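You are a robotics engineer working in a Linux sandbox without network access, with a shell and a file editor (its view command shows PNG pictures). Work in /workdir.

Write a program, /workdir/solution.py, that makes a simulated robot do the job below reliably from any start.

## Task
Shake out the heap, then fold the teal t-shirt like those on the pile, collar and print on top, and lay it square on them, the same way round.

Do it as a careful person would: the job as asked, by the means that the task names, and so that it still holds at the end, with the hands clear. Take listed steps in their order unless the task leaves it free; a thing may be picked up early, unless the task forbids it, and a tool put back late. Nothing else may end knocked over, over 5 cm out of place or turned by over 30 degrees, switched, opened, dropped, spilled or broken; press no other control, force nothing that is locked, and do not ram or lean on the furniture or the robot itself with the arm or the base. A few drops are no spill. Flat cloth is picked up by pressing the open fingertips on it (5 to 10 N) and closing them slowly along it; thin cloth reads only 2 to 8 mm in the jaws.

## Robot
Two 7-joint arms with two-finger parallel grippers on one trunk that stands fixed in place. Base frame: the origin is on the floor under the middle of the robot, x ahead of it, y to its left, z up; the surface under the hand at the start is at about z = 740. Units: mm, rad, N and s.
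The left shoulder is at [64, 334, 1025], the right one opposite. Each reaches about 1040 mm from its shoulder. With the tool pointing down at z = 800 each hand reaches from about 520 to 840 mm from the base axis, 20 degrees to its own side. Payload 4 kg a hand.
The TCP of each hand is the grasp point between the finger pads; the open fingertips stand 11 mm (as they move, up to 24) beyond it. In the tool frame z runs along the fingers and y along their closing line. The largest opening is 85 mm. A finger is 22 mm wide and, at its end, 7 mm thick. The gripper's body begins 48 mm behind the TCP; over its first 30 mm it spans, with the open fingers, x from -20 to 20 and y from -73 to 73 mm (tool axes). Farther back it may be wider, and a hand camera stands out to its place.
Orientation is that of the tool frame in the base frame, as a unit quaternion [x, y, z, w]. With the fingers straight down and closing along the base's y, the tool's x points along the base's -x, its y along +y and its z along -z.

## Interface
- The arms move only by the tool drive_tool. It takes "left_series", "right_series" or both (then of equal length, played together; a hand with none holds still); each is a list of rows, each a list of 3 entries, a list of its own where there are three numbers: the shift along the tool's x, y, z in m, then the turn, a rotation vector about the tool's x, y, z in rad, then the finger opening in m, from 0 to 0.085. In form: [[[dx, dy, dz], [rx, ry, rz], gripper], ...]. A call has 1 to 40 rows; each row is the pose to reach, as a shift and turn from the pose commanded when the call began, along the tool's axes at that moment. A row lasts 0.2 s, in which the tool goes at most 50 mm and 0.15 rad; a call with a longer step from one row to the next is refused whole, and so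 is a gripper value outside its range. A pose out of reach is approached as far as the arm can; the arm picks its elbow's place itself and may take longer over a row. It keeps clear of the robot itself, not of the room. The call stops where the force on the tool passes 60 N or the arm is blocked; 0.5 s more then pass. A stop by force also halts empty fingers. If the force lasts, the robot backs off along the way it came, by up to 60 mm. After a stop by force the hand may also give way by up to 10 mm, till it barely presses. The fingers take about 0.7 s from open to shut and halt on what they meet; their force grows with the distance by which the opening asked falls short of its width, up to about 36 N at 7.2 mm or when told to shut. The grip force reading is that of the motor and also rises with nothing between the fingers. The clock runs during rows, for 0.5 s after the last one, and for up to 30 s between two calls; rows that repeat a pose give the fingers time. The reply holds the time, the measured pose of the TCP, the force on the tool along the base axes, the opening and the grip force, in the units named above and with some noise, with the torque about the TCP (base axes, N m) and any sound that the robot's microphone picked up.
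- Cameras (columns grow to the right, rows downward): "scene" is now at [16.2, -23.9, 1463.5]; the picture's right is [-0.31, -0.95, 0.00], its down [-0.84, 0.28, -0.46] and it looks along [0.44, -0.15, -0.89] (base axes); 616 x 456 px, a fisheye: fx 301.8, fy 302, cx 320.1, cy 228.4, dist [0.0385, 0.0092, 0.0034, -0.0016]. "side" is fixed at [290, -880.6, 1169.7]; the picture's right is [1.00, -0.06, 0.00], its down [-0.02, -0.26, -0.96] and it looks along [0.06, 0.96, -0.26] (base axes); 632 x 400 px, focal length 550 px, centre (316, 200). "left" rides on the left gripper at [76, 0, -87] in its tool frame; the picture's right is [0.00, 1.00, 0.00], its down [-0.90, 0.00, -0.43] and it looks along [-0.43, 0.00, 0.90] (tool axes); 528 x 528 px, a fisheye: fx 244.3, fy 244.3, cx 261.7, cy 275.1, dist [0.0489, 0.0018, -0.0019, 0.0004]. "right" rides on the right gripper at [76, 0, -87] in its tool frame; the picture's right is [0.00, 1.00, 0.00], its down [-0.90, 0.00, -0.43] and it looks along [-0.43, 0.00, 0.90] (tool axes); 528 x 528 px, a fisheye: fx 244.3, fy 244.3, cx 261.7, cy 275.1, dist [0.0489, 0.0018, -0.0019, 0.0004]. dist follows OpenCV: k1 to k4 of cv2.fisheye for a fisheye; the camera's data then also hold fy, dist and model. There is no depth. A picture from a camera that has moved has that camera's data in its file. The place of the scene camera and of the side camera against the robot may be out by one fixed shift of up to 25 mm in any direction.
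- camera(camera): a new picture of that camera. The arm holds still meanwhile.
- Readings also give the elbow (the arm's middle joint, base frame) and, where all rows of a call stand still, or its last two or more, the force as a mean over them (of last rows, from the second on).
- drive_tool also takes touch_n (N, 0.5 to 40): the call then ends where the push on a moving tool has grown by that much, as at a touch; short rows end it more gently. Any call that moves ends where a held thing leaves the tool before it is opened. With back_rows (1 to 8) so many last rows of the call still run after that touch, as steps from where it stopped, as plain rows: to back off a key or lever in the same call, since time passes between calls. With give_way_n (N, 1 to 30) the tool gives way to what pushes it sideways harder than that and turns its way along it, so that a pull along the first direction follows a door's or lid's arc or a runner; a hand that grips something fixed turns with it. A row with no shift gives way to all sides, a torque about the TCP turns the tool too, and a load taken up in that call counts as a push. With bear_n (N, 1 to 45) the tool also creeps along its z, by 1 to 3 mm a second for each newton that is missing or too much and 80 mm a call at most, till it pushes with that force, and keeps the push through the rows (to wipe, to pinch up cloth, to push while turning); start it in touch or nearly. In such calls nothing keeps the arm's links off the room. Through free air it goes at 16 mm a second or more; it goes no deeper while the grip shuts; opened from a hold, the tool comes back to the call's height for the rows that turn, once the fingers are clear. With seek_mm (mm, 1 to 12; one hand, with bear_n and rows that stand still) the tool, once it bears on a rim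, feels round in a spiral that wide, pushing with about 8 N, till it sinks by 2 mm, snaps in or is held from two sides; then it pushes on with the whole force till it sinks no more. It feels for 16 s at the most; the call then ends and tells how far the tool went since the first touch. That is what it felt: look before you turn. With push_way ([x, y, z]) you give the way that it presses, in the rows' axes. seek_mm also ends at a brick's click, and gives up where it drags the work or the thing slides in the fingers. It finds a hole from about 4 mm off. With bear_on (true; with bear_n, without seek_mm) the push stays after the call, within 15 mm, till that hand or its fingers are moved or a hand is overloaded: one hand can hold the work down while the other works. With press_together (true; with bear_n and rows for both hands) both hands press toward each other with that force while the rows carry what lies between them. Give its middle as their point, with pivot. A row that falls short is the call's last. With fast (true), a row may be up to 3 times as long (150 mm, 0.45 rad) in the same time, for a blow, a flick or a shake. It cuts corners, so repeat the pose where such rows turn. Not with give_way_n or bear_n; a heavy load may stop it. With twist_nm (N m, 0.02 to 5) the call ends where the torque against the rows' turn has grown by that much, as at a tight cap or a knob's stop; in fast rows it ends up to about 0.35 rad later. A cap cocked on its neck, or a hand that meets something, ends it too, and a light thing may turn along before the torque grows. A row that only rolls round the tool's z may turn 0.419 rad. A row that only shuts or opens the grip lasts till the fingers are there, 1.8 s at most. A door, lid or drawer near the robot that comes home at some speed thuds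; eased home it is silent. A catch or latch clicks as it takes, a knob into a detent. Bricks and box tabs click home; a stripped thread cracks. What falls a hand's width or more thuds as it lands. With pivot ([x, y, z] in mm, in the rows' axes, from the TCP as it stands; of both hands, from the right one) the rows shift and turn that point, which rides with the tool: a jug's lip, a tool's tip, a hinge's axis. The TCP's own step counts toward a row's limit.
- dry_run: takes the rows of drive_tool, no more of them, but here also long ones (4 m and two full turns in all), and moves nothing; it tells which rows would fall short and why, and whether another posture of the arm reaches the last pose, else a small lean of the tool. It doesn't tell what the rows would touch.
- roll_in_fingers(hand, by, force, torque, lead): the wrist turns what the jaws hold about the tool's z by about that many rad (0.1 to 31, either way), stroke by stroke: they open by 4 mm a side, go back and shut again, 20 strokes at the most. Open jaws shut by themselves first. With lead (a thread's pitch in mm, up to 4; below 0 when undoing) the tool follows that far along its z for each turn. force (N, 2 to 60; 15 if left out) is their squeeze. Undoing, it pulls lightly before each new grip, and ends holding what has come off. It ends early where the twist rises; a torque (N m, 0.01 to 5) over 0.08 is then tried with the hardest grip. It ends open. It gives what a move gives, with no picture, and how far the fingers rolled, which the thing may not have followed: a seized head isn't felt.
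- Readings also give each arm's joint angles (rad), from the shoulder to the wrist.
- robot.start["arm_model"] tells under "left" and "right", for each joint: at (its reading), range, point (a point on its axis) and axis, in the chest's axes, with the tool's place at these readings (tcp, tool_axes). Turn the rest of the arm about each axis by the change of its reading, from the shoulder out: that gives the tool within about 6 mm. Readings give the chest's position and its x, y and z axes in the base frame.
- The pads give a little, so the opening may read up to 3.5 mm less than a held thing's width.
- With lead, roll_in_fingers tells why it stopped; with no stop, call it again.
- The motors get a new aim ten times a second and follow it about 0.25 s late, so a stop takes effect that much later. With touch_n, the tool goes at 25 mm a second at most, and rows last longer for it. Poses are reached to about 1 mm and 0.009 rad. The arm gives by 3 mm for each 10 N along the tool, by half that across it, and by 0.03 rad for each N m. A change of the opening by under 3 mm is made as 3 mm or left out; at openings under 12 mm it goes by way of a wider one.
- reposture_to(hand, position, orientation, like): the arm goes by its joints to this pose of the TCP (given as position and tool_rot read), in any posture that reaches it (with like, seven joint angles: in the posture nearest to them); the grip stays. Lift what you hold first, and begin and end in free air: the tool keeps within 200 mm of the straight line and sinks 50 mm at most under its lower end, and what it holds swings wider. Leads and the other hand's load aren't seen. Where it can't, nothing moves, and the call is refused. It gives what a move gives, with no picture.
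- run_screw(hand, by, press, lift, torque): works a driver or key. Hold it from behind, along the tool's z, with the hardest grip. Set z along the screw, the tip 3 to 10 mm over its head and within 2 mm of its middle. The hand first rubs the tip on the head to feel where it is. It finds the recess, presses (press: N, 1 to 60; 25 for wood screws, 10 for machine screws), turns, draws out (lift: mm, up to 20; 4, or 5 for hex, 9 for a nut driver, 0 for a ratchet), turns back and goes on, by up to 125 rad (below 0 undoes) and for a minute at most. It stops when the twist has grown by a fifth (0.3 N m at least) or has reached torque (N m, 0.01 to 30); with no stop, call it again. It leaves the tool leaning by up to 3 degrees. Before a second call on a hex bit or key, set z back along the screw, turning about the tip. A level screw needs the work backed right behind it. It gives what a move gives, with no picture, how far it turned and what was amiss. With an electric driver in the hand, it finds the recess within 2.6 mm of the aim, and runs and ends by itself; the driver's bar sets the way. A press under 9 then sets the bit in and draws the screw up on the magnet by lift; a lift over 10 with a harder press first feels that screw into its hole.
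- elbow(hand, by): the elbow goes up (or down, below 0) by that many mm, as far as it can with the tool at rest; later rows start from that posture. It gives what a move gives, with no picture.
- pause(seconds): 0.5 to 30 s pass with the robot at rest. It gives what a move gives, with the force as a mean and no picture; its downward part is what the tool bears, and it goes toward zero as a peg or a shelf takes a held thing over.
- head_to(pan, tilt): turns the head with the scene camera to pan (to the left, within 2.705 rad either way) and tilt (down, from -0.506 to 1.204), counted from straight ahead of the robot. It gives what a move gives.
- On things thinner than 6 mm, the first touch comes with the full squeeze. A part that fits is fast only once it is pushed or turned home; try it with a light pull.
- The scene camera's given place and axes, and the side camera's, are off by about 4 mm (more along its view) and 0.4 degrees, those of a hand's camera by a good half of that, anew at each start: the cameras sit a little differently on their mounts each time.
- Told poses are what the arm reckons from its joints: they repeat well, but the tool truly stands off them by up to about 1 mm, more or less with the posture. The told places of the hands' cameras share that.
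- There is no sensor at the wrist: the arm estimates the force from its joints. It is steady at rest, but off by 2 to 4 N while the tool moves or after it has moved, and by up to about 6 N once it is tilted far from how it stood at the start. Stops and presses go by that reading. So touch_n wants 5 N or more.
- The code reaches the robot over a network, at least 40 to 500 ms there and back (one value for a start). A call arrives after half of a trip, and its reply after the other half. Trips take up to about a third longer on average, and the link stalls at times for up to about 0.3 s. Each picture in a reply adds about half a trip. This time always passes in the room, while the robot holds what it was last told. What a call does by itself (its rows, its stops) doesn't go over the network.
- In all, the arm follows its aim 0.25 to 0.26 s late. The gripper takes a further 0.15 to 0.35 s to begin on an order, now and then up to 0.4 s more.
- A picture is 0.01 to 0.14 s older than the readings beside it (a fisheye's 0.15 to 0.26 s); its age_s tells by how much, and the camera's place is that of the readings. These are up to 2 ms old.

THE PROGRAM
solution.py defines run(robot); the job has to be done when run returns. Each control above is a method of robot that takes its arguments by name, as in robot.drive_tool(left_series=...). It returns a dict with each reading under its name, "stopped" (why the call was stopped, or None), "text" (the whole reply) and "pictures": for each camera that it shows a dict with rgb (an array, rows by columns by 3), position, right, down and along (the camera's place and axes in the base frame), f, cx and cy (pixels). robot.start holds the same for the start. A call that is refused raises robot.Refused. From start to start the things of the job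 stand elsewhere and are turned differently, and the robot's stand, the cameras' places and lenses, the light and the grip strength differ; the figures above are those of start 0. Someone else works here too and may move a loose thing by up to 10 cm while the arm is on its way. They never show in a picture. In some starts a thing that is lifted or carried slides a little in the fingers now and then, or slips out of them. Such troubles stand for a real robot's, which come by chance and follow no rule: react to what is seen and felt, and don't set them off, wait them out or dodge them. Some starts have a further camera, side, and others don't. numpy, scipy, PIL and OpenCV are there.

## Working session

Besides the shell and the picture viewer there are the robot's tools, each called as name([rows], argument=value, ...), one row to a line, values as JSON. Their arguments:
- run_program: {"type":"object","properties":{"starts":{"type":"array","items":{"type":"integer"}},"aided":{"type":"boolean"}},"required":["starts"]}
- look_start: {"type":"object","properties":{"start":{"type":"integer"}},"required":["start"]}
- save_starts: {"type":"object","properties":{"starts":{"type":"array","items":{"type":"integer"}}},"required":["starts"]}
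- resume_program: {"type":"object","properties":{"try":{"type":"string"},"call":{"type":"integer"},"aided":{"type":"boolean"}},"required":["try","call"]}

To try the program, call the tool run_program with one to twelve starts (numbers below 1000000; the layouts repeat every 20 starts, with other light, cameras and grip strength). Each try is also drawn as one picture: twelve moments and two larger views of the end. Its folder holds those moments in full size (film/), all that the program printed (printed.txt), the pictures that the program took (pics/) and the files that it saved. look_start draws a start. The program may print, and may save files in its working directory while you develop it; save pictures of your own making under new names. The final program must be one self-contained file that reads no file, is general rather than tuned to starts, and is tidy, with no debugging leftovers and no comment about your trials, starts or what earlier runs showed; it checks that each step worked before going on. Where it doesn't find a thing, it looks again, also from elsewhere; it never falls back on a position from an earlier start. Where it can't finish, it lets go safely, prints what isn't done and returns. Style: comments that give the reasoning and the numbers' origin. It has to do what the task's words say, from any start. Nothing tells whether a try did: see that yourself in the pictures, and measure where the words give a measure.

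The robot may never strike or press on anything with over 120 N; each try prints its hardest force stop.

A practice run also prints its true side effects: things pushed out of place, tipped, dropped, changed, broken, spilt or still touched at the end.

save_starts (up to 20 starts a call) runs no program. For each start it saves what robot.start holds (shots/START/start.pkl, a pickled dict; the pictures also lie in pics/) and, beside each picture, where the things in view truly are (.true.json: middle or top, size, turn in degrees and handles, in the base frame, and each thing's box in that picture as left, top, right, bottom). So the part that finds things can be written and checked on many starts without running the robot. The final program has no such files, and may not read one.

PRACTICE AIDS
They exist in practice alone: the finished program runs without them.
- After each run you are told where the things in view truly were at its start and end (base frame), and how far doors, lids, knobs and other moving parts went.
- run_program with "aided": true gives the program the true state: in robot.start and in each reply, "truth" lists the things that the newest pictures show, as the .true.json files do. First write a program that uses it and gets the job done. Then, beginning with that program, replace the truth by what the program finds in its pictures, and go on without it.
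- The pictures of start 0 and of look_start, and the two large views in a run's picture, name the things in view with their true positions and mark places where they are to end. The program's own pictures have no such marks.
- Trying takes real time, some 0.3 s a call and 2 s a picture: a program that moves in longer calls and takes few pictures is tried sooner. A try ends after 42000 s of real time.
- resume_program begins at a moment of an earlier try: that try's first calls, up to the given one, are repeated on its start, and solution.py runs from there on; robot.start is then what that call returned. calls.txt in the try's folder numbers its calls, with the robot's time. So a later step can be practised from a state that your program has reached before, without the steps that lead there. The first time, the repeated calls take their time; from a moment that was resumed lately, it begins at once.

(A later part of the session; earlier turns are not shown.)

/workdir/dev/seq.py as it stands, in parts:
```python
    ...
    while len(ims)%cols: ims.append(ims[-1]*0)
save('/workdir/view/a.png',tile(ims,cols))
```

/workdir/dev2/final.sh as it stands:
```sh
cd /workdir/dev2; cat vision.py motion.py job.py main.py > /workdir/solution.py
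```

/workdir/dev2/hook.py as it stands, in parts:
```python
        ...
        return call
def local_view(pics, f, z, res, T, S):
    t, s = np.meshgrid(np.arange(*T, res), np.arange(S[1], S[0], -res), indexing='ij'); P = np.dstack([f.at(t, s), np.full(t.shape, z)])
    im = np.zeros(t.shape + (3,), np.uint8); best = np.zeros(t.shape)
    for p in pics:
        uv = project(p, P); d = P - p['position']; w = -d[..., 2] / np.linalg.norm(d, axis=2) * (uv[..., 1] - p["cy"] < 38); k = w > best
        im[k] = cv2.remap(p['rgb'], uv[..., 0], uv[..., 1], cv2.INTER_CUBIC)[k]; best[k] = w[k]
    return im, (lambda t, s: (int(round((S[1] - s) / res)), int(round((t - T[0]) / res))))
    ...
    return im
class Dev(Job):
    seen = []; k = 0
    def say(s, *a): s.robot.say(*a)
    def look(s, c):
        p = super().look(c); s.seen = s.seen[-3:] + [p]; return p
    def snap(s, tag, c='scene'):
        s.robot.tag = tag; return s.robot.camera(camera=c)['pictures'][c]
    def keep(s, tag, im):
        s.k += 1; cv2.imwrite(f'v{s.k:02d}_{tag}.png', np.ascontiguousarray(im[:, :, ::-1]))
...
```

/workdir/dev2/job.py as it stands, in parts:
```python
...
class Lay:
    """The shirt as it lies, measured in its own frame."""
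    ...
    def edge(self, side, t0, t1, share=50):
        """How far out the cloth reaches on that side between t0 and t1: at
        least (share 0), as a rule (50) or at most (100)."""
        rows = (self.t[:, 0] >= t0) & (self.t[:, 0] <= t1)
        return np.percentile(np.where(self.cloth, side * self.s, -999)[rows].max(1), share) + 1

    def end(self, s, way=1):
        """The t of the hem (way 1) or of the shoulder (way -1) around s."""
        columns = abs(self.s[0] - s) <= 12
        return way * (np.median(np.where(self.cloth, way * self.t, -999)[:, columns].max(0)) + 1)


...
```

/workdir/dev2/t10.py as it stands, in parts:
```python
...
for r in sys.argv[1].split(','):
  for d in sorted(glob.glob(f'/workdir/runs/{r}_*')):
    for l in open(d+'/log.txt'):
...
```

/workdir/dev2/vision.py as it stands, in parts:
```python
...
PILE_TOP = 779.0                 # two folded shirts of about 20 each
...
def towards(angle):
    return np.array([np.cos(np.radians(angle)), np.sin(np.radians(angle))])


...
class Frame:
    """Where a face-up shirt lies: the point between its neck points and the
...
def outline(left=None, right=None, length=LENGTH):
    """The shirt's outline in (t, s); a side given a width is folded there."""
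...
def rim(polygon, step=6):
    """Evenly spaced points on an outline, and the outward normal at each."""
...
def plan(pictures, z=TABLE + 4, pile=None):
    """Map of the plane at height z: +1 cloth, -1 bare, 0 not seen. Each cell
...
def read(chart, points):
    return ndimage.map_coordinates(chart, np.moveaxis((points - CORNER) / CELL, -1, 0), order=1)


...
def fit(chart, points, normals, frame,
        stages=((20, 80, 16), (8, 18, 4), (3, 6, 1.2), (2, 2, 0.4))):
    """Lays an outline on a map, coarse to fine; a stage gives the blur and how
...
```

run_program(starts=[200,201,202,203,204,205,206,207,208,209,210,211])

```text
start 200: the program ran to its end; ended at 256 s after 100 calls; force stops 0; side effects: none; picture: runs/021_start200/film.png
truly, at the start (base frame, mm): teal t-shirt middle [393.0, -157.0, 784.0], its own corners (two of the hem, then the upper outer ends) [[487.0, -149.0, 744.0], [383.0, -176.0, 742.0], [474.0, -32.0, 752.0], [462.0, -217.0, 741.0]], the middle of its top edge [284.0, -126.0, 745.0], 12% lying open; folded teal t-shirt middle [406.0, -610.0, 769.0], turned -89.0 degrees; folded teal t-shirt middle [420.0, -606.0, 749.0], turned -90.0 degrees
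truly, at the end (base frame, mm): teal t-shirt middle [385.0, -611.0, 795.0], its own corners (two of the hem, then the upper outer ends) [[504.0, -532.0, 799.0], [496.0, -658.0, 788.0], [465.0, -642.0, 789.0], [457.0, -591.0, 784.0]], the middle of its top edge [561.0, -598.0, 781.0], 29% lying open; folded teal t-shirt middle [406.0, -610.0, 769.0], turned -89.0 degrees; folded teal t-shirt middle [420.0, -606.0, 749.0], turned -90.0 degrees
truly, parts that move: door lever turns from 0 (shut) to 40 (open) degrees: -0 at the start, -0 to -0 on the way, -0 at the end; light switch rocker turns from -7 (shut) to 7 (open) degrees: 7 at the start, 7 to 7 on the way, 7 at the end; second light switch rocker turns from -7 (shut) to 7 (open) degrees: 7 at the start, 7 to 7 on the way, 7 at the end
The shirt lies folded on the pile.

start 201: the program ran to its end; ended at 230 s after 100 calls; force stops 0; side effects: none; picture: runs/021_start201/film.png
truly, at the start (base frame, mm): teal t-shirt middle [393.0, -157.0, 784.0], its own corners (two of the hem, then the upper outer ends) [[487.0, -149.0, 744.0], [383.0, -176.0, 742.0], [474.0, -32.0, 752.0], [462.0, -217.0, 741.0]], the middle of its top edge [284.0, -126.0, 745.0], 12% lying open; folded teal t-shirt middle [416.0, -560.0, 769.0], turned -91.0 degrees; folded teal t-shirt middle [430.0, -559.0, 749.0], turned -92.0 degrees
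truly, at the end (base frame, mm): teal t-shirt middle [392.0, -563.0, 793.0], its own corners (two of the hem, then the upper outer ends) [[517.0, -536.0, 789.0], [479.0, -651.0, 785.0], [506.0, -595.0, 788.0], [491.0, -545.0, 786.0]], the middle of its top edge [581.0, -549.0, 781.0], 30% lying open; folded teal t-shirt middle [416.0, -560.0, 769.0], turned -91.0 degrees; folded teal t-shirt middle [430.0, -559.0, 749.0], turned -92.0 degrees
truly, parts that move: light switch rocker turns from -7 (shut) to 7 (open) degrees: 7 at the start, 7 to 7 on the way, 7 at the end; second light switch rocker turns from -7 (shut) to 7 (open) degrees: 7 at the start, 7 to 7 on the way, 7 at the end; door lever turns from 0 (shut) to 40 (open) degrees: -0 at the start, -0 to -0 on the way, -0 at the end
The shirt lies folded on the pile.

start 202: the program ran to its end; ended at 248 s after 100 calls; force stops 0; side effects: none; picture: runs/021_start202/film.png
truly, at the start (base frame, mm): teal t-shirt middle [393.0, -157.0, 784.0], its own corners (two of the hem, then the upper outer ends) [[487.0, -149.0, 744.0], [383.0, -176.0, 742.0], [474.0, -32.0, 752.0], [462.0, -217.0, 741.0]], the middle of its top edge [284.0, -126.0, 745.0], 12% lying open; folded teal t-shirt middle [414.0, -598.0, 769.0], turned -90.0 degrees; folded teal t-shirt middle [428.0, -595.0, 749.0], turned -91.0 degrees
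truly, at the end (base frame, mm): teal t-shirt middle [388.0, -600.0, 793.0], its own corners (two of the hem, then the upper outer ends) [[520.0, -544.0, 787.0], [489.0, -666.0, 784.0], [496.0, -633.0, 799.0], [482.0, -588.0, 787.0]], the middle of its top edge [576.0, -592.0, 781.0], 31% lying open; folded teal t-shirt middle [414.0, -598.0, 769.0], turned -90.0 degrees; folded teal t-shirt middle [428.0, -595.0, 749.0], turned -91.0 degrees
truly, parts that move: door lever turns from 0 (shut) to 40 (open) degrees: -0 at the start, -0 to -0 on the way, -0 at the end; light switch rocker turns from -7 (shut) to 7 (open) degrees: 7 at the start, 7 to 7 on the way, 7 at the end; second light switch rocker turns from -7 (shut) to 7 (open) degrees: 7 at the start, 7 to 7 on the way, 7 at the end
The shirt lies folded on the pile.

start 203: the program ran to its end; ended at 242 s after 100 calls; force stops 0; side effects: none; picture: runs/021_start203/film.png
truly, at the start (base frame, mm): teal t-shirt middle [377.0, -112.0, 784.0], its own corners (two of the hem, then the upper outer ends) [[283.0, -120.0, 744.0], [387.0, -94.0, 742.0], [297.0, -238.0, 752.0], [308.0, -53.0, 741.0]], the middle of its top edge [486.0, -144.0, 745.0], 12% lying open; folded teal t-shirt middle [421.0, -587.0, 769.0], turned -96.0 degrees; folded teal t-shirt middle [435.0, -593.0, 749.0], turned -98.0 degrees
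truly, at the end (base frame, mm): teal t-shirt middle [395.0, -583.0, 794.0], its own corners (two of the hem, then the upper outer ends) [[530.0, -552.0, 791.0], [495.0, -634.0, 784.0], [492.0, -565.0, 808.0], [478.0, -593.0, 799.0]], the middle of its top edge [576.0, -606.0, 781.0], 29% lying open; folded teal t-shirt middle [421.0, -587.0, 769.0], turned -96.0 degrees; folded teal t-shirt middle [435.0, -593.0, 749.0], turned -98.0 degrees
truly, parts that move: light switch rocker turns from -7 (shut) to 7 (open) degrees: 7 at the start, 7 to 7 on the way, 7 at the end; second light switch rocker turns from -7 (shut) to 7 (open) degrees: 7 at the start, 7 to 7 on the way, 7 at the end; door lever turns from 0 (shut) to 40 (open) degrees: -0 at the start, -0 to -0 on the way, -0 at the end
The shirt lies folded on the pile.

start 204: the program ran to its end; ended at 254 s after 100 calls; force stops 0; side effects: none; picture: runs/021_start204/film.png
truly, at the start (base frame, mm): teal t-shirt middle [393.0, -157.0, 784.0], its own corners (two of the hem, then the upper outer ends) [[487.0, -149.0, 744.0], [383.0, -176.0, 742.0], [474.0, -32.0, 752.0], [462.0, -217.0, 741.0]], the middle of its top edge [284.0, -126.0, 745.0], 12% lying open; folded teal t-shirt middle [435.0, -561.0, 769.0], turned -100.0 degrees; folded teal t-shirt middle [448.0, -563.0, 749.0], turned -101.0 degrees
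truly, at the end (base frame, mm): teal t-shirt middle [413.0, -553.0, 793.0], its own corners (two of the hem, then the upper outer ends) [[558.0, -495.0, 781.0], [520.0, -627.0, 782.0], [509.0, -566.0, 800.0], [504.0, -533.0, 784.0]], the middle of its top edge [591.0, -586.0, 781.0], 29% lying open; folded teal t-shirt middle [435.0, -561.0, 769.0], turned -100.0 degrees; folded teal t-shirt middle [448.0, -563.0, 749.0], turned -101.0 degrees
truly, parts that move: light switch rocker turns from -7 (shut) to 7 (open) degrees: 7 at the start, 7 to 7 on the way, 7 at the end; second light switch rocker turns from -7 (shut) to 7 (open) degrees: 7 at the start, 7 to 7 on the way, 7 at the end; door lever turns from 0 (shut) to 40 (open) degrees: -0 at the start, -0 to -0 on the way, -0 at the end
The shirt lies folded on the pile.

start 205: the program ran to its end; ended at 227 s after 100 calls; force stops 0; side effects: none; picture: runs/021_start205/film.png
truly, at the start (base frame, mm): teal t-shirt middle [393.0, -157.0, 784.0], its own corners (two of the hem, then the upper outer ends) [[487.0, -149.0, 744.0], [383.0, -176.0, 742.0], [474.0, -32.0, 752.0], [462.0, -217.0, 741.0]], the middle of its top edge [284.0, -126.0, 745.0], 12% lying open; folded teal t-shirt middle [406.0, -501.0, 769.0], turned -84.0 degrees; folded teal t-shirt middle [418.0, -492.0, 749.0], turned -86.0 degrees
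truly, at the end (base frame, mm): teal t-shirt middle [384.0, -503.0, 793.0], its own corners (two of the hem, then the upper outer ends) [[514.0, -472.0, 796.0], [508.0, -581.0, 788.0], [480.0, -525.0, 793.0], [498.0, -511.0, 798.0]], the middle of its top edge [568.0, -489.0, 781.0], 30% lying open; folded teal t-shirt middle [406.0, -501.0, 769.0], turned -84.0 degrees; folded teal t-shirt middle [418.0, -492.0, 749.0], turned -86.0 degrees
truly, parts that move: door lever turns from 0 (shut) to 40 (open) degrees: -0 at the start, -0 to -0 on the way, -0 at the end; light switch rocker turns from -7 (shut) to 7 (open) degrees: 7 at the start, 7 to 7 on the way, 7 at the end; second light switch rocker turns from -7 (shut) to 7 (open) degrees: 7 at the start, 7 to 7 on the way, 7 at the end
The shirt lies folded on the pile.

start 206: the program ran to its end; ended at 232 s after 100 calls; force stops 0; side effects: none; picture: runs/021_start206/film.png
truly, at the start (base frame, mm): teal t-shirt middle [393.0, -157.0, 784.0], its own corners (two of the hem, then the upper outer ends) [[487.0, -149.0, 744.0], [383.0, -176.0, 742.0], [474.0, -32.0, 752.0], [462.0, -217.0, 741.0]], the middle of its top edge [284.0, -126.0, 745.0], 12% lying open; folded teal t-shirt middle [408.0, -533.0, 769.0], turned -86.0 degrees; folded teal t-shirt middle [421.0, -525.0, 749.0], turned -87.0 degrees
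truly, at the end (base frame, mm): teal t-shirt middle [383.0, -539.0, 793.0], its own corners (two of the hem, then the upper outer ends) [[504.0, -497.0, 784.0], [502.0, -632.0, 793.0], [468.0, -527.0, 796.0], [496.0, -555.0, 792.0]], the middle of its top edge [571.0, -531.0, 781.0], 30% lying open; folded teal t-shirt middle [408.0, -533.0, 769.0], turned -86.0 degrees; folded teal t-shirt middle [420.0, -525.0, 749.0], turned -87.0 degrees
truly, parts that move: door lever turns from 0 (shut) to 40 (open) degrees: -0 at the start, -0 to -0 on the way, -0 at the end; light switch rocker turns from -7 (shut) to 7 (open) degrees: 7 at the start, 7 to 7 on the way, 7 at the end; second light switch rocker turns from -7 (shut) to 7 (open) degrees: 7 at the start, 7 to 7 on the way, 7 at the end
The shirt lies folded on the pile.

start 207: the program ran to its end; ended at 226 s after 100 calls; force stops 0; side effects: none; picture: runs/021_start207/film.png
truly, at the start (base frame, mm): teal t-shirt middle [393.0, -157.0, 784.0], its own corners (two of the hem, then the upper outer ends) [[487.0, -149.0, 744.0], [383.0, -176.0, 742.0], [474.0, -32.0, 752.0], [462.0, -217.0, 741.0]], the middle of its top edge [284.0, -126.0, 745.0], 12% lying open; folded teal t-shirt middle [395.0, -496.0, 769.0], turned -89.0 degrees; folded teal t-shirt middle [408.0, -492.0, 749.0], turned -90.0 degrees
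truly, at the end (base frame, mm): teal t-shirt middle [371.0, -495.0, 794.0], its own corners (two of the hem, then the upper outer ends) [[484.0, -436.0, 797.0], [477.0, -567.0, 797.0], [472.0, -536.0, 805.0], [481.0, -487.0, 785.0]], the middle of its top edge [556.0, -491.0, 781.0], 29% lying open; folded teal t-shirt middle [395.0, -496.0, 769.0], turned -89.0 degrees; folded teal t-shirt middle [408.0, -492.0, 749.0], turned -90.0 degrees
truly, parts that move: door lever turns from 0 (shut) to 40 (open) degrees: -0 at the start, -0 to -0 on the way, -0 at the end; light switch rocker turns from -7 (shut) to 7 (open) degrees: 7 at the start, 7 to 7 on the way, 7 at the end; second light switch rocker turns from -7 (shut) to 7 (open) degrees: 7 at the start, 7 to 7 on the way, 7 at the end
The shirt lies folded on the pile.

start 208: the program ran to its end; ended at 439 s after 180 calls; force stops 0; side effects: none; picture: runs/021_start208/film.png
truly, at the start (base frame, mm): teal t-shirt middle [377.0, -113.0, 784.0], its own corners (two of the hem, then the upper outer ends) [[283.0, -121.0, 744.0], [387.0, -94.0, 742.0], [296.0, -238.0, 752.0], [308.0, -53.0, 741.0]], the middle of its top edge [486.0, -144.0, 745.0], 12% lying open; folded teal t-shirt middle [432.0, -518.0, 769.0], turned -91.0 degrees; folded teal t-shirt middle [446.0, -518.0, 749.0], turned -92.0 degrees
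truly, at the end (base frame, mm): teal t-shirt middle [408.0, -520.0, 792.0], its own corners (two of the hem, then the upper outer ends) [[542.0, -442.0, 789.0], [515.0, -589.0, 787.0], [504.0, -523.0, 801.0], [504.0, -534.0, 791.0]], the middle of its top edge [600.0, -527.0, 781.0], 31% lying open; folded teal t-shirt middle [432.0, -518.0, 769.0], turned -91.0 degrees; folded teal t-shirt middle [446.0, -518.0, 749.0], turned -92.0 degrees
truly, parts that move: light switch rocker turns from -7 (shut) to 7 (open) degrees: 7 at the start, 7 to 7 on the way, 7 at the end; second light switch rocker turns from -7 (shut) to 7 (open) degrees: 7 at the start, 7 to 7 on the way, 7 at the end; door lever turns from 0 (shut) to 40 (open) degrees: -0 at the start, -0 to -0 on the way, -0 at the end
Trouble in folding: the left arm fell short.
Trouble in shaking out: the right hand is empty.
The shirt lies folded on the pile.

start 209: the program ran to its end; ended at 249 s after 100 calls; force stops 0; side effects: none; picture: runs/021_start209/film.png
truly, at the start (base frame, mm): teal t-shirt middle [393.0, -157.0, 784.0], its own corners (two of the hem, then the upper outer ends) [[487.0, -149.0, 744.0], [383.0, -176.0, 742.0], [474.0, -32.0, 752.0], [462.0, -217.0, 741.0]], the middle of its top edge [284.0, -126.0, 745.0], 12% lying open; folded teal t-shirt middle [430.0, -562.0, 769.0], turned -82.0 degrees; folded teal t-shirt middle [441.0, -550.0, 749.0], turned -84.0 degrees
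truly, at the end (base frame, mm): teal t-shirt middle [406.0, -570.0, 794.0], its own corners (two of the hem, then the upper outer ends) [[544.0, -495.0, 785.0], [530.0, -635.0, 795.0], [507.0, -579.0, 809.0], [491.0, -547.0, 785.0]], the middle of its top edge [584.0, -550.0, 781.0], 28% lying open; folded teal t-shirt middle [430.0, -562.0, 769.0], turned -82.0 degrees; folded teal t-shirt middle [441.0, -550.0, 749.0], turned -84.0 degrees
truly, parts that move: door lever turns from 0 (shut) to 40 (open) degrees: -0 at the start, -0 to -0 on the way, -0 at the end; light switch rocker turns from -7 (shut) to 7 (open) degrees: 7 at the start, 7 to 7 on the way, 7 at the end; second light switch rocker turns from -7 (shut) to 7 (open) degrees: 7 at the start, 7 to 7 on the way, 7 at the end
The shirt lies folded on the pile.

start 210: the program ran to its end; ended at 238 s after 100 calls; force stops 0; side effects: none; picture: runs/021_start210/film.png
truly, at the start (base frame, mm): teal t-shirt middle [377.0, -113.0, 784.0], its own corners (two of the hem, then the upper outer ends) [[283.0, -121.0, 744.0], [387.0, -94.0, 742.0], [296.0, -238.0, 752.0], [308.0, -53.0, 741.0]], the middle of its top edge [486.0, -144.0, 745.0], 12% lying open; folded teal t-shirt middle [420.0, -571.0, 769.0], turned -100.0 degrees; folded teal t-shirt middle [432.0, -573.0, 749.0], turned -101.0 degrees
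truly, at the end (base frame, mm): teal t-shirt middle [397.0, -567.0, 793.0], its own corners (two of the hem, then the upper outer ends) [[554.0, -503.0, 785.0], [490.0, -661.0, 781.0], [493.0, -585.0, 794.0], [500.0, -575.0, 784.0]], the middle of its top edge [583.0, -605.0, 781.0], 30% lying open; folded teal t-shirt middle [420.0, -571.0, 769.0], turned -100.0 degrees; folded teal t-shirt middle [432.0, -573.0, 749.0], turned -101.0 degrees
truly, parts that move: second light switch rocker turns from -7 (shut) to 7 (open) degrees: 7 at the start, 7 to 7 on the way, 7 at the end; light switch rocker turns from -7 (shut) to 7 (open) degrees: 7 at the start, 7 to 7 on the way, 7 at the end; door lever turns from 0 (shut) to 40 (open) degrees: -0 at the start, -0 to -0 on the way, -0 at the end
The shirt lies folded on the pile.

start 211: the program ran to its end; ended at 241 s after 101 calls; force stops 0; side effects: none; picture: runs/021_start211/film.png
truly, at the start (base frame, mm): teal t-shirt middle [393.0, -157.0, 784.0], its own corners (two of the hem, then the upper outer ends) [[487.0, -149.0, 744.0], [383.0, -176.0, 742.0], [474.0, -32.0, 752.0], [462.0, -217.0, 741.0]], the middle of its top edge [284.0, -126.0, 745.0], 12% lying open; folded teal t-shirt middle [439.0, -627.0, 769.0], turned -105.0 degrees; folded teal t-shirt middle [450.0, -624.0, 749.0], turned -107.0 degrees
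truly, at the end (base frame, mm): teal t-shirt middle [417.0, -621.0, 794.0], its own corners (two of the hem, then the upper outer ends) [[552.0, -634.0, 783.0], [490.0, -708.0, 791.0], [508.0, -687.0, 798.0], [517.0, -619.0, 787.0]], the middle of its top edge [594.0, -654.0, 787.0], 30% lying open; folded teal t-shirt middle [439.0, -627.0, 769.0], turned -105.0 degrees; folded teal t-shirt middle [450.0, -624.0, 749.0], turned -107.0 degrees
truly, parts that move: light switch rocker turns from -7 (shut) to 7 (open) degrees: 7 at the start, 7 to 7 on the way, 7 at the end; second light switch rocker turns from -7 (shut) to 7 (open) degrees: 7 at the start, 7 to 7 on the way, 7 at the end; door lever turns from 0 (shut) to 40 (open) degrees: -0 at the start, -0 to -0 on the way, -0 at the end
The shirt lies folded on the pile.
```

```bash
cd /workdir/runs; ls 021_start200 021_start200/pics 021_start200/film | head -90 | tr '\n' ' '; echo; cat 021_start200/pics/$(ls 021_start200/pics | grep json | tail -1) | head -c 900; echo; cat 021_start208/calls.txt | sed -n '55,110p' | tr '\n' ';'
```

```text
021_start200: calls.txt film film.png pics printed.txt solution.py  021_start200/film: 00_0s.png 01_27s.png 02_47s.png 03_58s.png 04_77s.png 05_94s.png 06_114s.png 07_139s.png 08_170s.png 09_189s.png 10_221s.png 11_256s.png  021_start200/pics: 000_left.json 000_left.png 000_right.json 000_right.png 000_scene.json 000_scene.png 000_side.json 000_side.png 007_right.json 007_right.png 010_right.json 010_right.png 012_right.json 012_right.png 015_right.json 015_right.png 017_right.json 017_right.png 027_left.json 027_left.png 029_left.json 029_left.png 038_scene.json 038_scene.png 043_left.json 043_left.png 059_left.json 059_left.png 060_right.json 060_right.png 076_right.json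 076_right.png 079_right.json 079_right.png 094_right.json 094_right.png 096_right.json 096_right.png 110_right.json 110_right.png 113_right.json 113_right.png 115_right.json 115_right.png 129_right.json 129_right.png 
{"position": [408.8, -612.2, 1200.2], "right": [-0.004, -1.0, -0.0004], "down": [-0.902, 0.0034, 0.4316], "along": [-0.4316, 0.002, -0.902], "f": 244.3, "cx": 261.7, "cy": 275.1, "fy": 244.3, "dist": [0.0489, 0.0018, -0.0019, 0.0004], "model": "fisheye", "age_s": 0.197}
55 137.9 s drive_tool;56 139.1 s drive_tool;57 139.3 s camera;58 141.6 s drive_tool;59 141.9 s camera;60 145.6 s drive_tool;61 151.4 s reposture_to;62 153.5 s drive_tool;63 154.8 s drive_tool;64 156.4 s drive_tool;65 159.0 s drive_tool;66 162.7 s drive_tool;67 165.9 s drive_tool;68 167.6 s drive_tool;69 170.7 s drive_tool;70 172.8 s drive_tool;71 173.7 s drive_tool;72 184.5 s reposture_to;73 186.7 s drive_tool;74 188.8 s drive_tool;75 193.0 s reposture_to;76 195.9 s drive_tool;77 197.5 s drive_tool;78 199.1 s drive_tool;79 200.6 s drive_tool;80 202.0 s drive_tool;81 203.6 s drive_tool;82 205.2 s drive_tool;83 206.8 s drive_tool;84 208.2 s reposture_to;85 211.2 s drive_tool;86 213.6 s drive_tool;87 217.0 s reposture_to;88 219.9 s drive_tool;89 220.2 s camera;90 221.7 s drive_tool;91 222.0 s camera;92 225.0 s drive_tool;93 225.3 s camera;94 228.1 s drive_tool;95 229.7 s drive_tool;96 231.3 s drive_tool;97 237.0 s drive_tool;98 242.0 s drive_tool;99 244.1 s drive_tool;100 244.4 s camera;101 246.6 s drive_tool;102 246.9 s camera;103 249.1 s drive_tool;104 252.2 s drive_tool;105 255.6 s drive_tool;106 257.0 s drive_tool;107 260.2 s drive_tool;108 260.5 s camera;109 262.0 s drive_tool;110 264.0 s drive_tool;
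```

View /workdir/runs/021_start208/film.png

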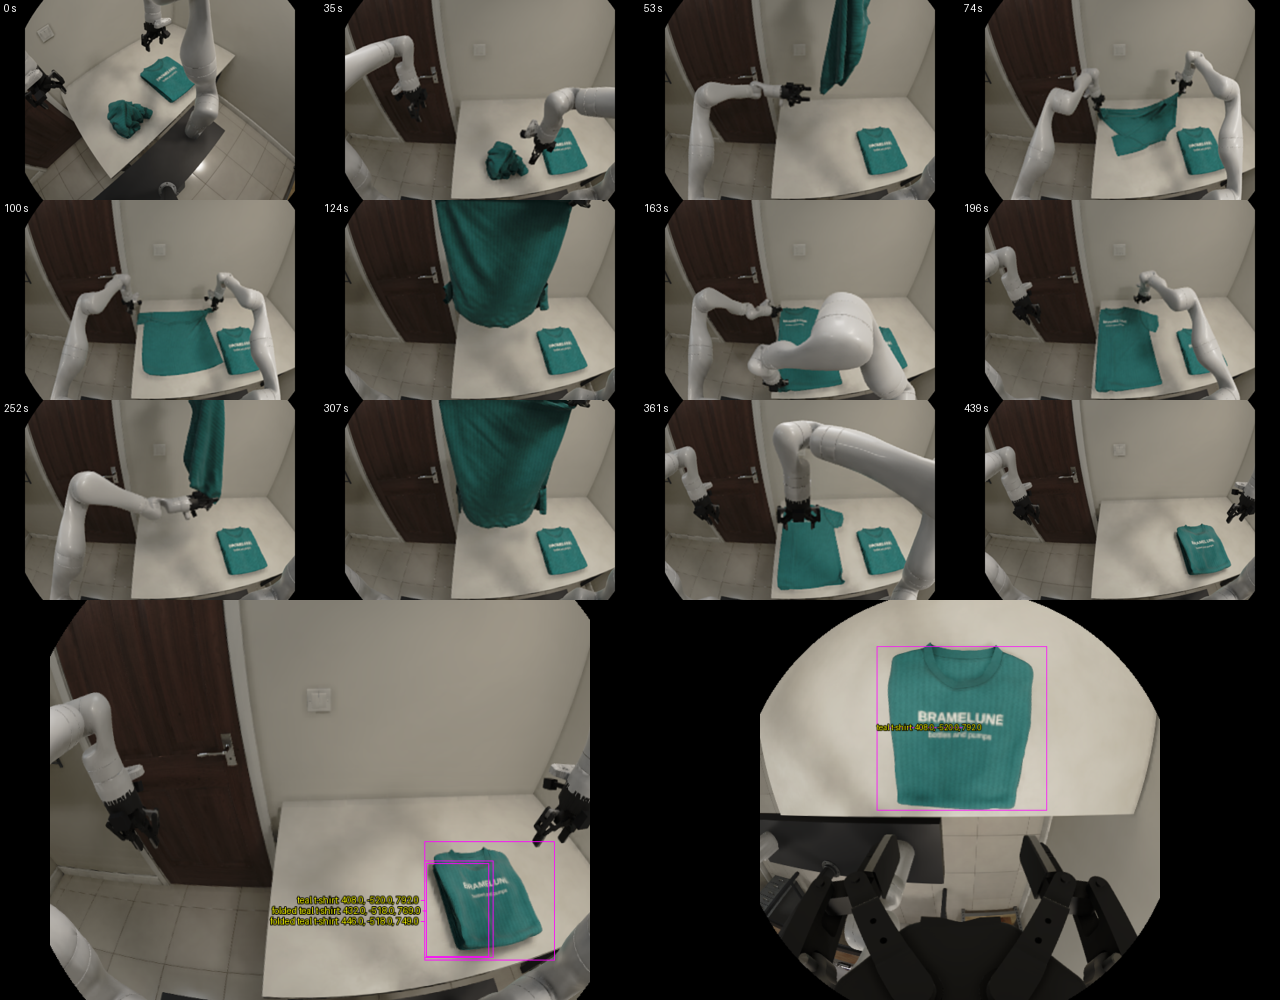

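```bash
cd /workdir/dev2; cat > fin.py <<'EOF'
"""end pictures of unaided runs, rectified in the TRUE pile frame, with measures"""
import sys,glob,json,numpy as np
exec(open('vision.py').read()); exec(open('motion.py').read()); exec(open('job.py').read())
src=open('hook.py').read(); exec(src[src.index('def local_view'):src.index('class Dev')])
np.set_printoptions(precision=0,suppress=True,linewidth=220)
def load(f):
    p=json.load(open(f)); p={k:(np.array(v) if isinstance(v,list) else v) for k,v in p.items()}; p['rgb']=cv2.imread(f[:-4]+'png')[:,:,::-1].copy(); return p
ims=[]
for r in sys.argv[1].split(','):
  for d in sorted(glob.glob(f'/workdir/runs/{r}_*')):
    n=int(d.split('start')[-1]); T=json.load(open(f'/workdir/shots/{n%20}/pics/000_scene.true.json'))['things']
    t=[t for t in T if t['name'].startswith('folded') and t['centre'][2]>760][0]; a=t['yaw']+90
    F=sorted(glob.glob(d+'/pics/*_right.json')); pic=load(F[-1]); bare=load(F[-2])
    pile=Frame(np.array(t['centre'][:2])+176*towards(a),a)       # true box is 372 x 286: t from -10 to 362
    L=Lay(plan([pic],PILE_TOP+14),pile)
    le=np.array([L.edge(1,a,a+30) for a in (60,130,200,270,320)]); ri=np.array([L.edge(-1,a,a+30) for a in (60,130,200,270,320)])
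    print(n,'L',le,'R',ri,'max',L.edge(1,0,362,98),L.edge(-1,0,362,98),'crease',np.array([L.end(s) for s in (110,0,-110)]),'neck',np.array([L.end(s,-1) for s in (72,0,-72)]),'print',np.array(L.print))
    im,px=local_view([pic],pile,792,1,(-50,420),(-200,200)); im=np.ascontiguousarray(im)
    cv2.rectangle(im,px(-10,143),px(362,-143),(255,0,0),1); cv2.putText(im,str(n),(4,22),0,0.8,(255,0,0),2); ims.append(cv2.resize(im,None,fx=.85,fy=.85,interpolation=cv2.INTER_AREA))
while len(ims)%4: ims.append(ims[0]*0)
cv2.imwrite('/workdir/view/a.png',np.vstack([np.hstack(ims[i:i+4]) for i in range(0,len(ims),4)])[:,:,::-1])
EOF
python3 fin.py 021; grep -h "true centre" ../runs/019_start11[3-9]/log.txt | head -8
```

```text
200 L [143. 143. 137. 133. 135.] R [154. 145. 139. 135. 134.] max 145.0 155.0 crease [349. 359. 359.] neck [ 5. 19. -1.] print [146.   0. 172.]
201 L [127. 131. 131. 129. 134.] R [157. 155. 149. 143. 135.] max 137.0 157.0 crease [363. 369. 371.] neck [ 9. 21. 11.] print [148.   4. 168.]
202 L [149. 145. 143. 139. 135.] R [153. 153. 151. 145. 141.] max 149.0 155.0 crease [363. 371. 369.] neck [ 7. 23.  7.] print [154.   2. 176.]
203 L [147. 145. 143. 137. 133.] R [147. 141. 135. 131. 127.] max 147.0 147.0 crease [363. 373. 369.] neck [ 7. 25. 11.] print [148.  -1. 178.]
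204 L [157. 153. 142. 135. 133.] R [145. 143. 137. 129. 127.] max 159.0 145.0 crease [363. 365. 365.] neck [ 9. 23.  5.] print [150.   0. 172.]
205 L [149. 147. 143. 138. 137.] R [151. 149. 143. 135. 129.] max 149.0 151.0 crease [365. 373. 371.] neck [-3. 17.  9.] print [148.   1. 174.]
206 L [137. 139. 131. 129. 129.] R [165. 163. 154. 147. 143.] max 141.0 165.0 crease [363. 369. 373.] neck [ 3. 15.  9.] print [150.  -3. 174.]
207 L [144. 143. 141. 129. 135.] R [147. 147. 143. 135. 130.] max 145.0 147.0 crease [365. 365. 369.] neck [-1. 17.  5.] print [148.   4. 176.]
208 L [145. 145. 141. 141. 141.] R [155. 155. 151. 145. 141.] max 147.0 157.0 crease [361. 369. 367.] neck [ 7. 15.  5.] print [152.  -6. 172.]
209 L [133. 133. 133. 135. 131.] R [153. 149. 141. 139. 134.] max 135.0 153.0 crease [359. 369. 373.] neck [ 7. 25. 11.] print [150.  -3. 174.]
210 L [155. 153. 143. 139. 133.] R [145. 147. 145. 137. 135.] max 157.0 147.0 crease [361. 371. 371.] neck [ 7. 15.  5.] print [152. -10. 176.]
211 L [145. 143. 141. 139. 133.] R [157. 153. 147. 137. 131.] max 145.0 157.0 crease [357. 367. 367.] neck [ 5. 25. 13.] print [150.  12. 176.]
PILE [ 599.4 -484.4] 8.4 true centre at [180.8   3.8] -0.4
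PILE [ 599.5 -485.1] 8.3 true centre at [180.7   4.2] -0.3
PILE [ 599.9 -485.1] 8.3 true centre at [182.1   4.4] -0.3
PILE [ 621.6 -572.7] 4.9 true centre at [181.4  -1.8] 0.1
PILE [ 621.6 -572.7] 4.9 true centre at [181.4  -1.8] 0.1
PILE [ 582.1 -561.8] -1.4 true centre at [179.2  -0.5] 0.4
PILE [ 582.5 -562.2] -1.4 true centre at [179.6  -0.1] 0.4
PILE [ 608.5 -535.6] 6.8 true centre at [183.1  -2.7] 0.2
```

View /workdir/view/a.png

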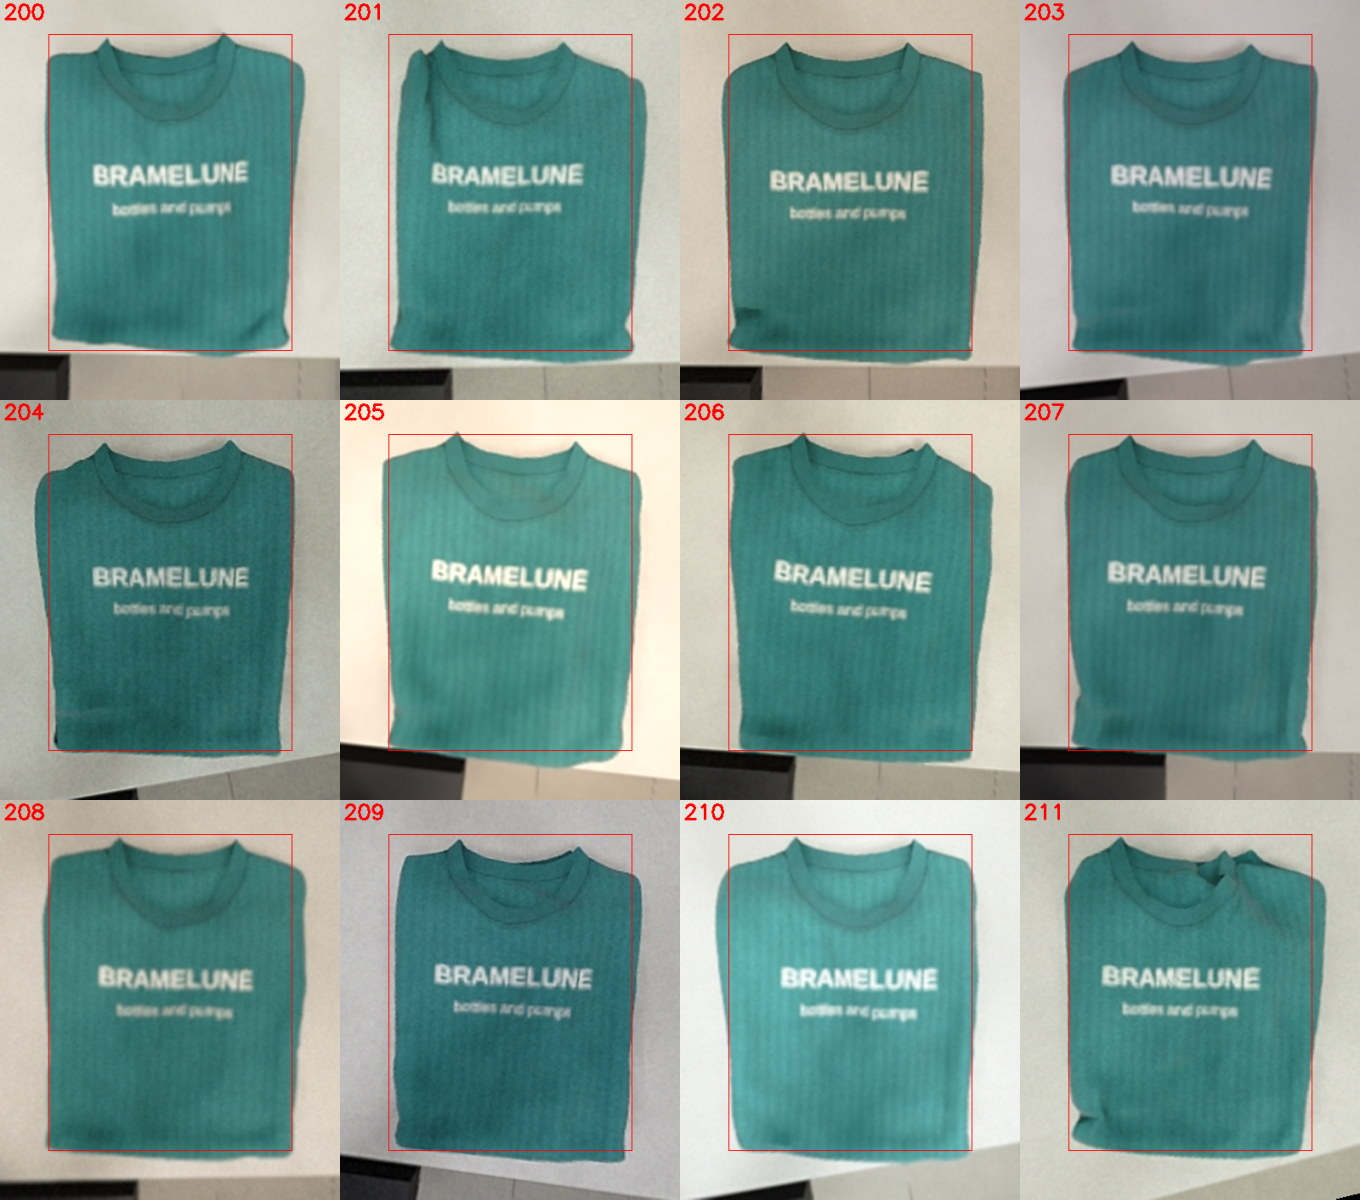

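```bash
cd /workdir/dev2; python3 prof.py 017 | cut -c1-200; cat > abc.py <<'EOF'
"""A, B, C stages of unaided runs from their pictures"""
import sys,glob,json,numpy as np
exec(open('vision.py').read()); exec(open('motion.py').read()); exec(open('job.py').read())
src=open('hook.py').read(); exec(src[src.index('def local_view'):src.index('class Dev')])
np.set_printoptions(precision=0,suppress=True,linewidth=220)
def load(f):
    p=json.load(open(f)); p={k:(np.array(v) if isinstance(v,list) else v) for k,v in p.items()}; p['rgb']=cv2.imread(f[:-4]+'png')[:,:,::-1].copy(); return p
rows=[]; show=sys.argv[2].split(',') if len(sys.argv)>2 else []
for r in sys.argv[1].split(','):
  for d in sorted(glob.glob(f'/workdir/runs/{r}_*')):
    n=int(d.split('start')[-1]); T=json.load(open(f'/workdir/shots/{n%20}/pics/000_scene.true.json'))['things']
    t=[t for t in T if t['name'].startswith('folded') and t['centre'][2]>760][0]; a=t['yaw']+90
    pile=Frame(np.array(t['centre'][:2])+181*towards(a),a)
    P=[load(f) for f in sorted(glob.glob(d+'/pics/*_right.json'))]
    pairs=[(p,q) for p,q in zip(P,P[1:]) if abs(p['position'][0]-446)<5 and abs(q['position'][0]-760)<14 and abs(p['position'][1]-q['position'][1])<15][-3:]
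    ims=[]; txt=''
    for k,(pq,w) in enumerate(zip(pairs,((None,None),(139,None),(139,139)))):
        chart=plan(pq,pile=pile); pts,nor=rim(outline(*w)); f,_=fit(chart,pts,nor,Frame([925,pq[0]['position'][1]],0))
        c=(pts[:,0]<50)&(abs(pts[:,1])<125); f,sc=fit(chart,pts[c],nor[c],f,((6,30,0),(3,6,0),(2,2,0))); L=Lay(chart,f)
        if k: txt+=f" {'ABC'[k]} L{np.array([L.edge(1,t,t+40) for t in (60,396,620)])}"+(f" R{np.array([L.edge(-1,t,t+40) for t in (60,396,620)])}" if k==2 else '')
        else: txt+=f" A {f.origin} {f.angle:.0f} sc {sc:.2f}"
        ims.append(local_view(pq,f,744,1.5,(-40,730),(-380,380) if k==0 else (-380,200) if k==1 else (-200,200))[0])
    F=Lay(plan([P[-1]],PILE_TOP+14),pile); e=F.edge(1,60,90),F.edge(-1,60,90)
    print(n,txt,'| final',np.array(e),'flare',round(sum(e)-L.edge(1,60,100)-L.edge(-1,60,100)))
    if str(n) in show: im=np.ascontiguousarray(np.hstack(ims)); cv2.putText(im,str(n),(4,22),0,0.8,(255,0,0),2); rows.append(im)
if rows: cv2.imwrite('/workdir/view/a.png',np.vstack(rows)[:,:,::-1])
EOF
mv abc.py stages.py; python3 stages.py 021 201,211
```

```text
80 nominal | strip L [131. 131. 137.] R [145. 141. 149.] | final L [143. 143. 141.] 133 R [139. 142. 139.] 138 | flare 6 fold -1 t [352. 352.] col 21 pr [152.  12. 172.] 821.0
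81 nominal | strip L [135. 137. 137.] R [143. 145. 153.] | final L [153. 155. 149.] 140 R [131. 141. 141.] 133 | flare 6 fold -9 t [357. 355.] col 19 pr [156.   6. 176.] 818.0
82 nominal | strip L [133. 139. 147.] R [137. 137. 139.] | final L [148. 147. 145.] 136 R [133. 135. 137.] 140 | flare 11 fold 0 t [351. 354.] col 21 pr [150.   1. 178.] 823.0
83 nominal | strip L [133. 137. 141.] R [145. 145. 145.] | final L [143. 143. 143.] 139 R [145. 145. 140.] 140 | flare 10 fold -3 t [362. 355.] col 19 pr [148.   0. 172.] 818.0
84 nominal | strip L [131. 129. 131.] R [143. 149. 153.] | final L [147. 147. 141.] 137 R [135. 135. 131.] 138 | flare 8 fold -3 t [360. 349.] col 21 pr [148.   6. 172.] 820.0
86 nominal | strip L [131. 123. 133.] R [147. 143. 147.] | final L [151. 147. 143.] 126 R [139. 139. 135.] 134 | flare 12 fold -6 t [360. 355.] col 19 pr [150.  11. 178.] 821.0
87 nominal | strip L [131. 137. 147.] R [147. 143. 145.] | final L [155. 156. 151.] 134 R [136. 139. 135.] 138 | flare 13 fold -8 t [352. 359.] col 19 pr [156.  -2. 168.] 822.0
88 nominal | strip L [145. 147. 145.] R [131. 139. 147.] | final L [155. 157. 150.] 139 R [137. 141. 143.] 142 | flare 16 fold -5 t [353. 356.] col 19 pr [158.   1. 170.] 818.0
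89 nominal | strip L [133. 131. 133.] R [149. 141. 147.] | final L [151. 149. 141.] 127 R [153. 147. 147.] 129 | flare 22 fold -16 t [355. 360.] col 23 pr [158.   2. 177.] 820.0
90 nominal | strip L [131. 135. 137.] R [143. 147. 155.] | final L [153. 151. 148.] 145 R [131. 139. 135.] 137 | flare 10 fold 0 t [359. 345.] col 25 pr [156.   6. 172.] 824.0
91 nominal | strip L [135. 133. 137.] R [141. 141. 153.] | final L [153. 155. 151.] 136 R [131. 131. 135.] 134 | flare 8 fold -3 t [363. 344.] col 23 pr [156.  12. 176.] 825.0Traceback (most recent call last):
  File "/workdir/dev2/stages.py", line 24, in <module>
    print(n,txt,'| final',np.array(e),'flare',round(sum(e)-L.edge(1,60,100)-L.edge(-1,60,100)))
                                                           ^
NameError: name 'L' is not defined
```

View /workdir/view/a.png

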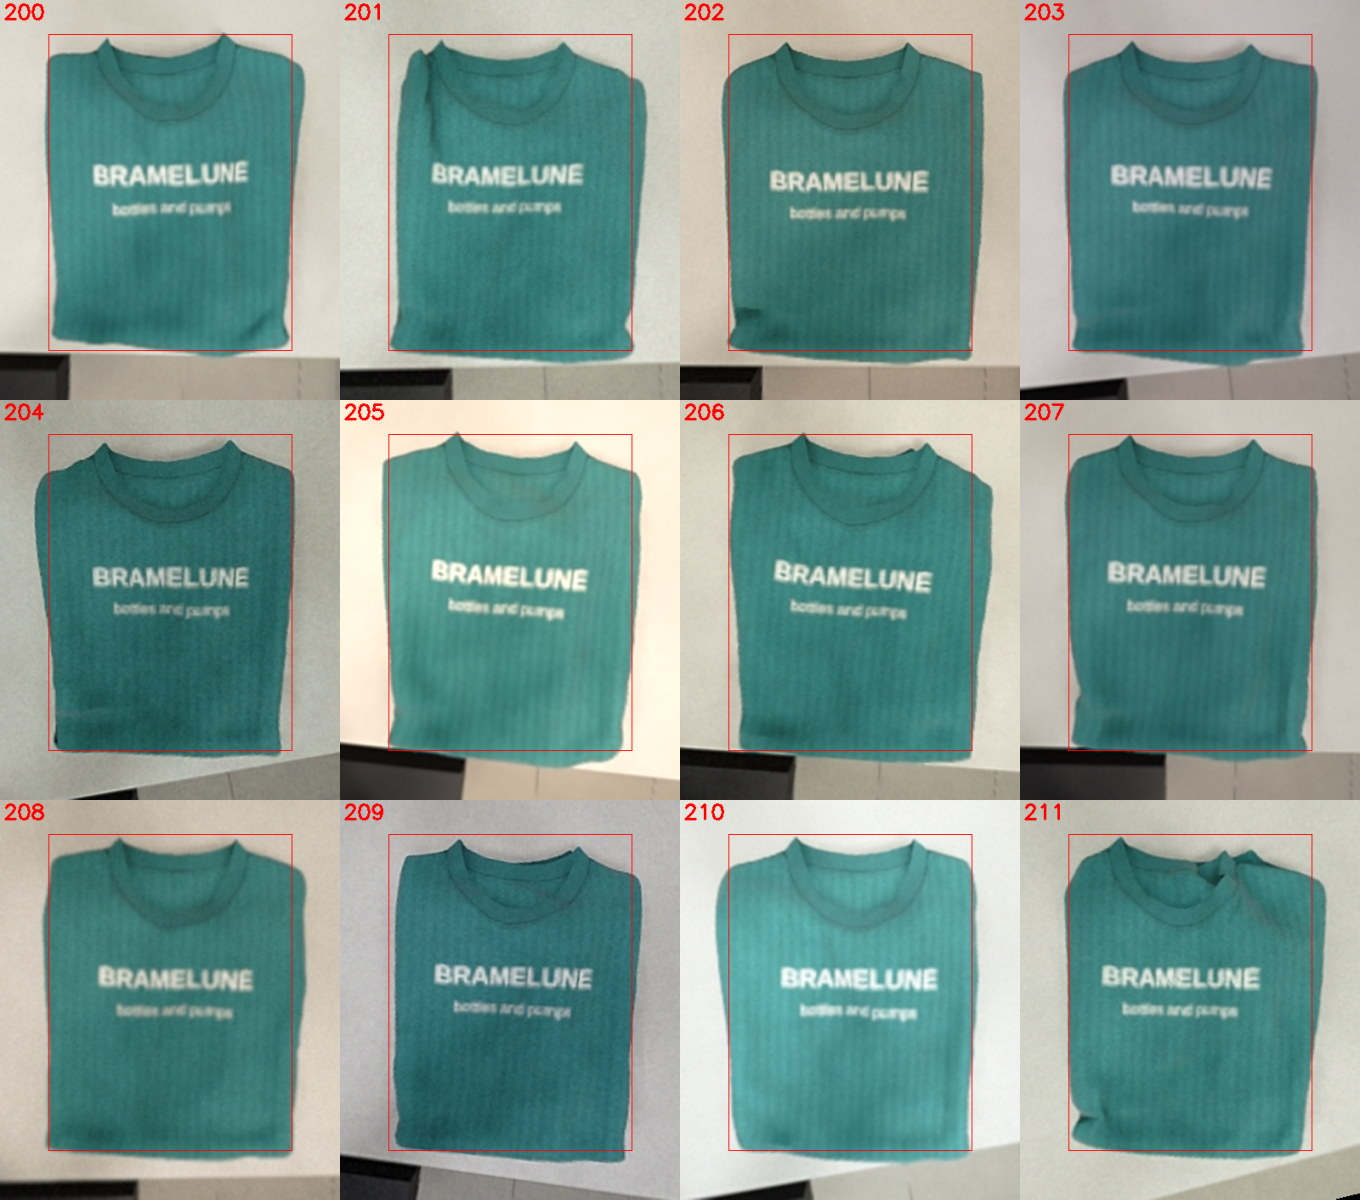

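```bash
cd /workdir/dev2; python3 - <<'EOF'
import json,glob
for f in sorted(glob.glob('/workdir/runs/021_start200/pics/*_right.json')): print(f[-14:],json.load(open(f))['position'])
EOF
sed -i "s/abs(q\['position'\]\[0\]-760)<14/q['position'][0]>740/" stages.py; python3 stages.py 021 201,211
```

```text
000_right.json [336.1, -502.5, 1212.7]
007_right.json [479.3, -480.4, 1200.6]
010_right.json [408.2, -614.1, 1200.3]
012_right.json [449.8, -151.0, 1200.7]
015_right.json [387.0, -150.8, 1199.9]
017_right.json [500.2, 26.5, 1039.9]
060_right.json [435.3, -350.5, 1129.7]
076_right.json [445.3, -130.7, 1199.7]
079_right.json [737.0, -137.4, 1211.4]
094_right.json [445.8, 0.6, 1199.7]
096_right.json [723.9, -18.0, 1215.6]
110_right.json [445.1, -31.0, 1200.1]
113_right.json [726.8, -46.3, 1214.7]
115_right.json [410.3, -610.9, 1201.1]
129_right.json [408.8, -612.2, 1200.2]Traceback (most recent call last):
  File "/workdir/dev2/stages.py", line 24, in <module>
    print(n,txt,'| final',np.array(e),'flare',round(sum(e)-L.edge(1,60,100)-L.edge(-1,60,100)))
                                                           ^
NameError: name 'L' is not defined
```

```bash
cd /workdir/dev2; sed -i "s/q\['position'\]\[0\]>740/q['position'][0]>700/; s/q\['position'\]\[1\])<15/q['position'][1])<30/" stages.py; python3 stages.py 021 201,211
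```

```text
200  A [ 916. -146.] -1 sc 0.74 B L[131. 131. 125.] C L[137. 137. 137.] R[145. 137. 141.] | final [143. 155.] flare 16
201  A [ 921. -141.] -1 sc 0.86 B L[125. 125. 125.] C L[119. 121. 123.] R[153. 159. 161.] | final [127. 157.] flare 12
202  A [ 917. -134.] 1 sc 0.83 B L[127. 131. 127.] C L[131. 133. 129.] R[149. 151. 157.] | final [149. 153.] flare 22
203  A [ 889. -139.] 0 sc 0.76 B L[135. 135. 133.] C L[135. 133. 135.] R[143. 139. 143.] | final [147. 147.] flare 16
204  A [ 926. -134.] -1 sc 0.80 B L[131. 131. 129.] C L[131. 135. 141.] R[143. 133. 135.] | final [157. 145.] flare 28
205  A [ 927. -107.] 1 sc 0.91 B L[127. 127. 127.] C L[129. 131. 135.] R[147. 147. 153.] | final [149. 151.] flare 24
206  A [ 927. -128.] 0 sc 0.88 B L[129. 125. 125.] C L[133. 127. 135.] R[151. 147. 153.] | final [137. 165.] flare 18
207  A [909. -64.] 4 sc 0.96 B L[127. 125. 125.] C L[131. 129. 139.] R[149. 147. 153.] | final [144. 147.] flare 11
208  A [ 916. -103.] -1 sc 0.59 B L[129. 129. 131.] C L[139. 143. 145.] R[147. 141. 141.] | final [144. 155.] flare 13
209  A [ 913. -107.] 0 sc 0.80 B L[133. 131. 133.] C L[135. 131. 135.] R[143. 141. 149.] | final [131. 153.] flare 6
210  A [907. -97.] 0 sc 0.85 B L[131. 131. 129.] C L[135. 149. 159.] R[133. 125. 127.] | final [154. 145.] flare 31
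211  A [ 924. -157.] -1 sc 0.72 B L[127. 127. 127.] C L[125. 119. 125.] R[155. 149. 157.] | final [145. 157.] flare 22
```

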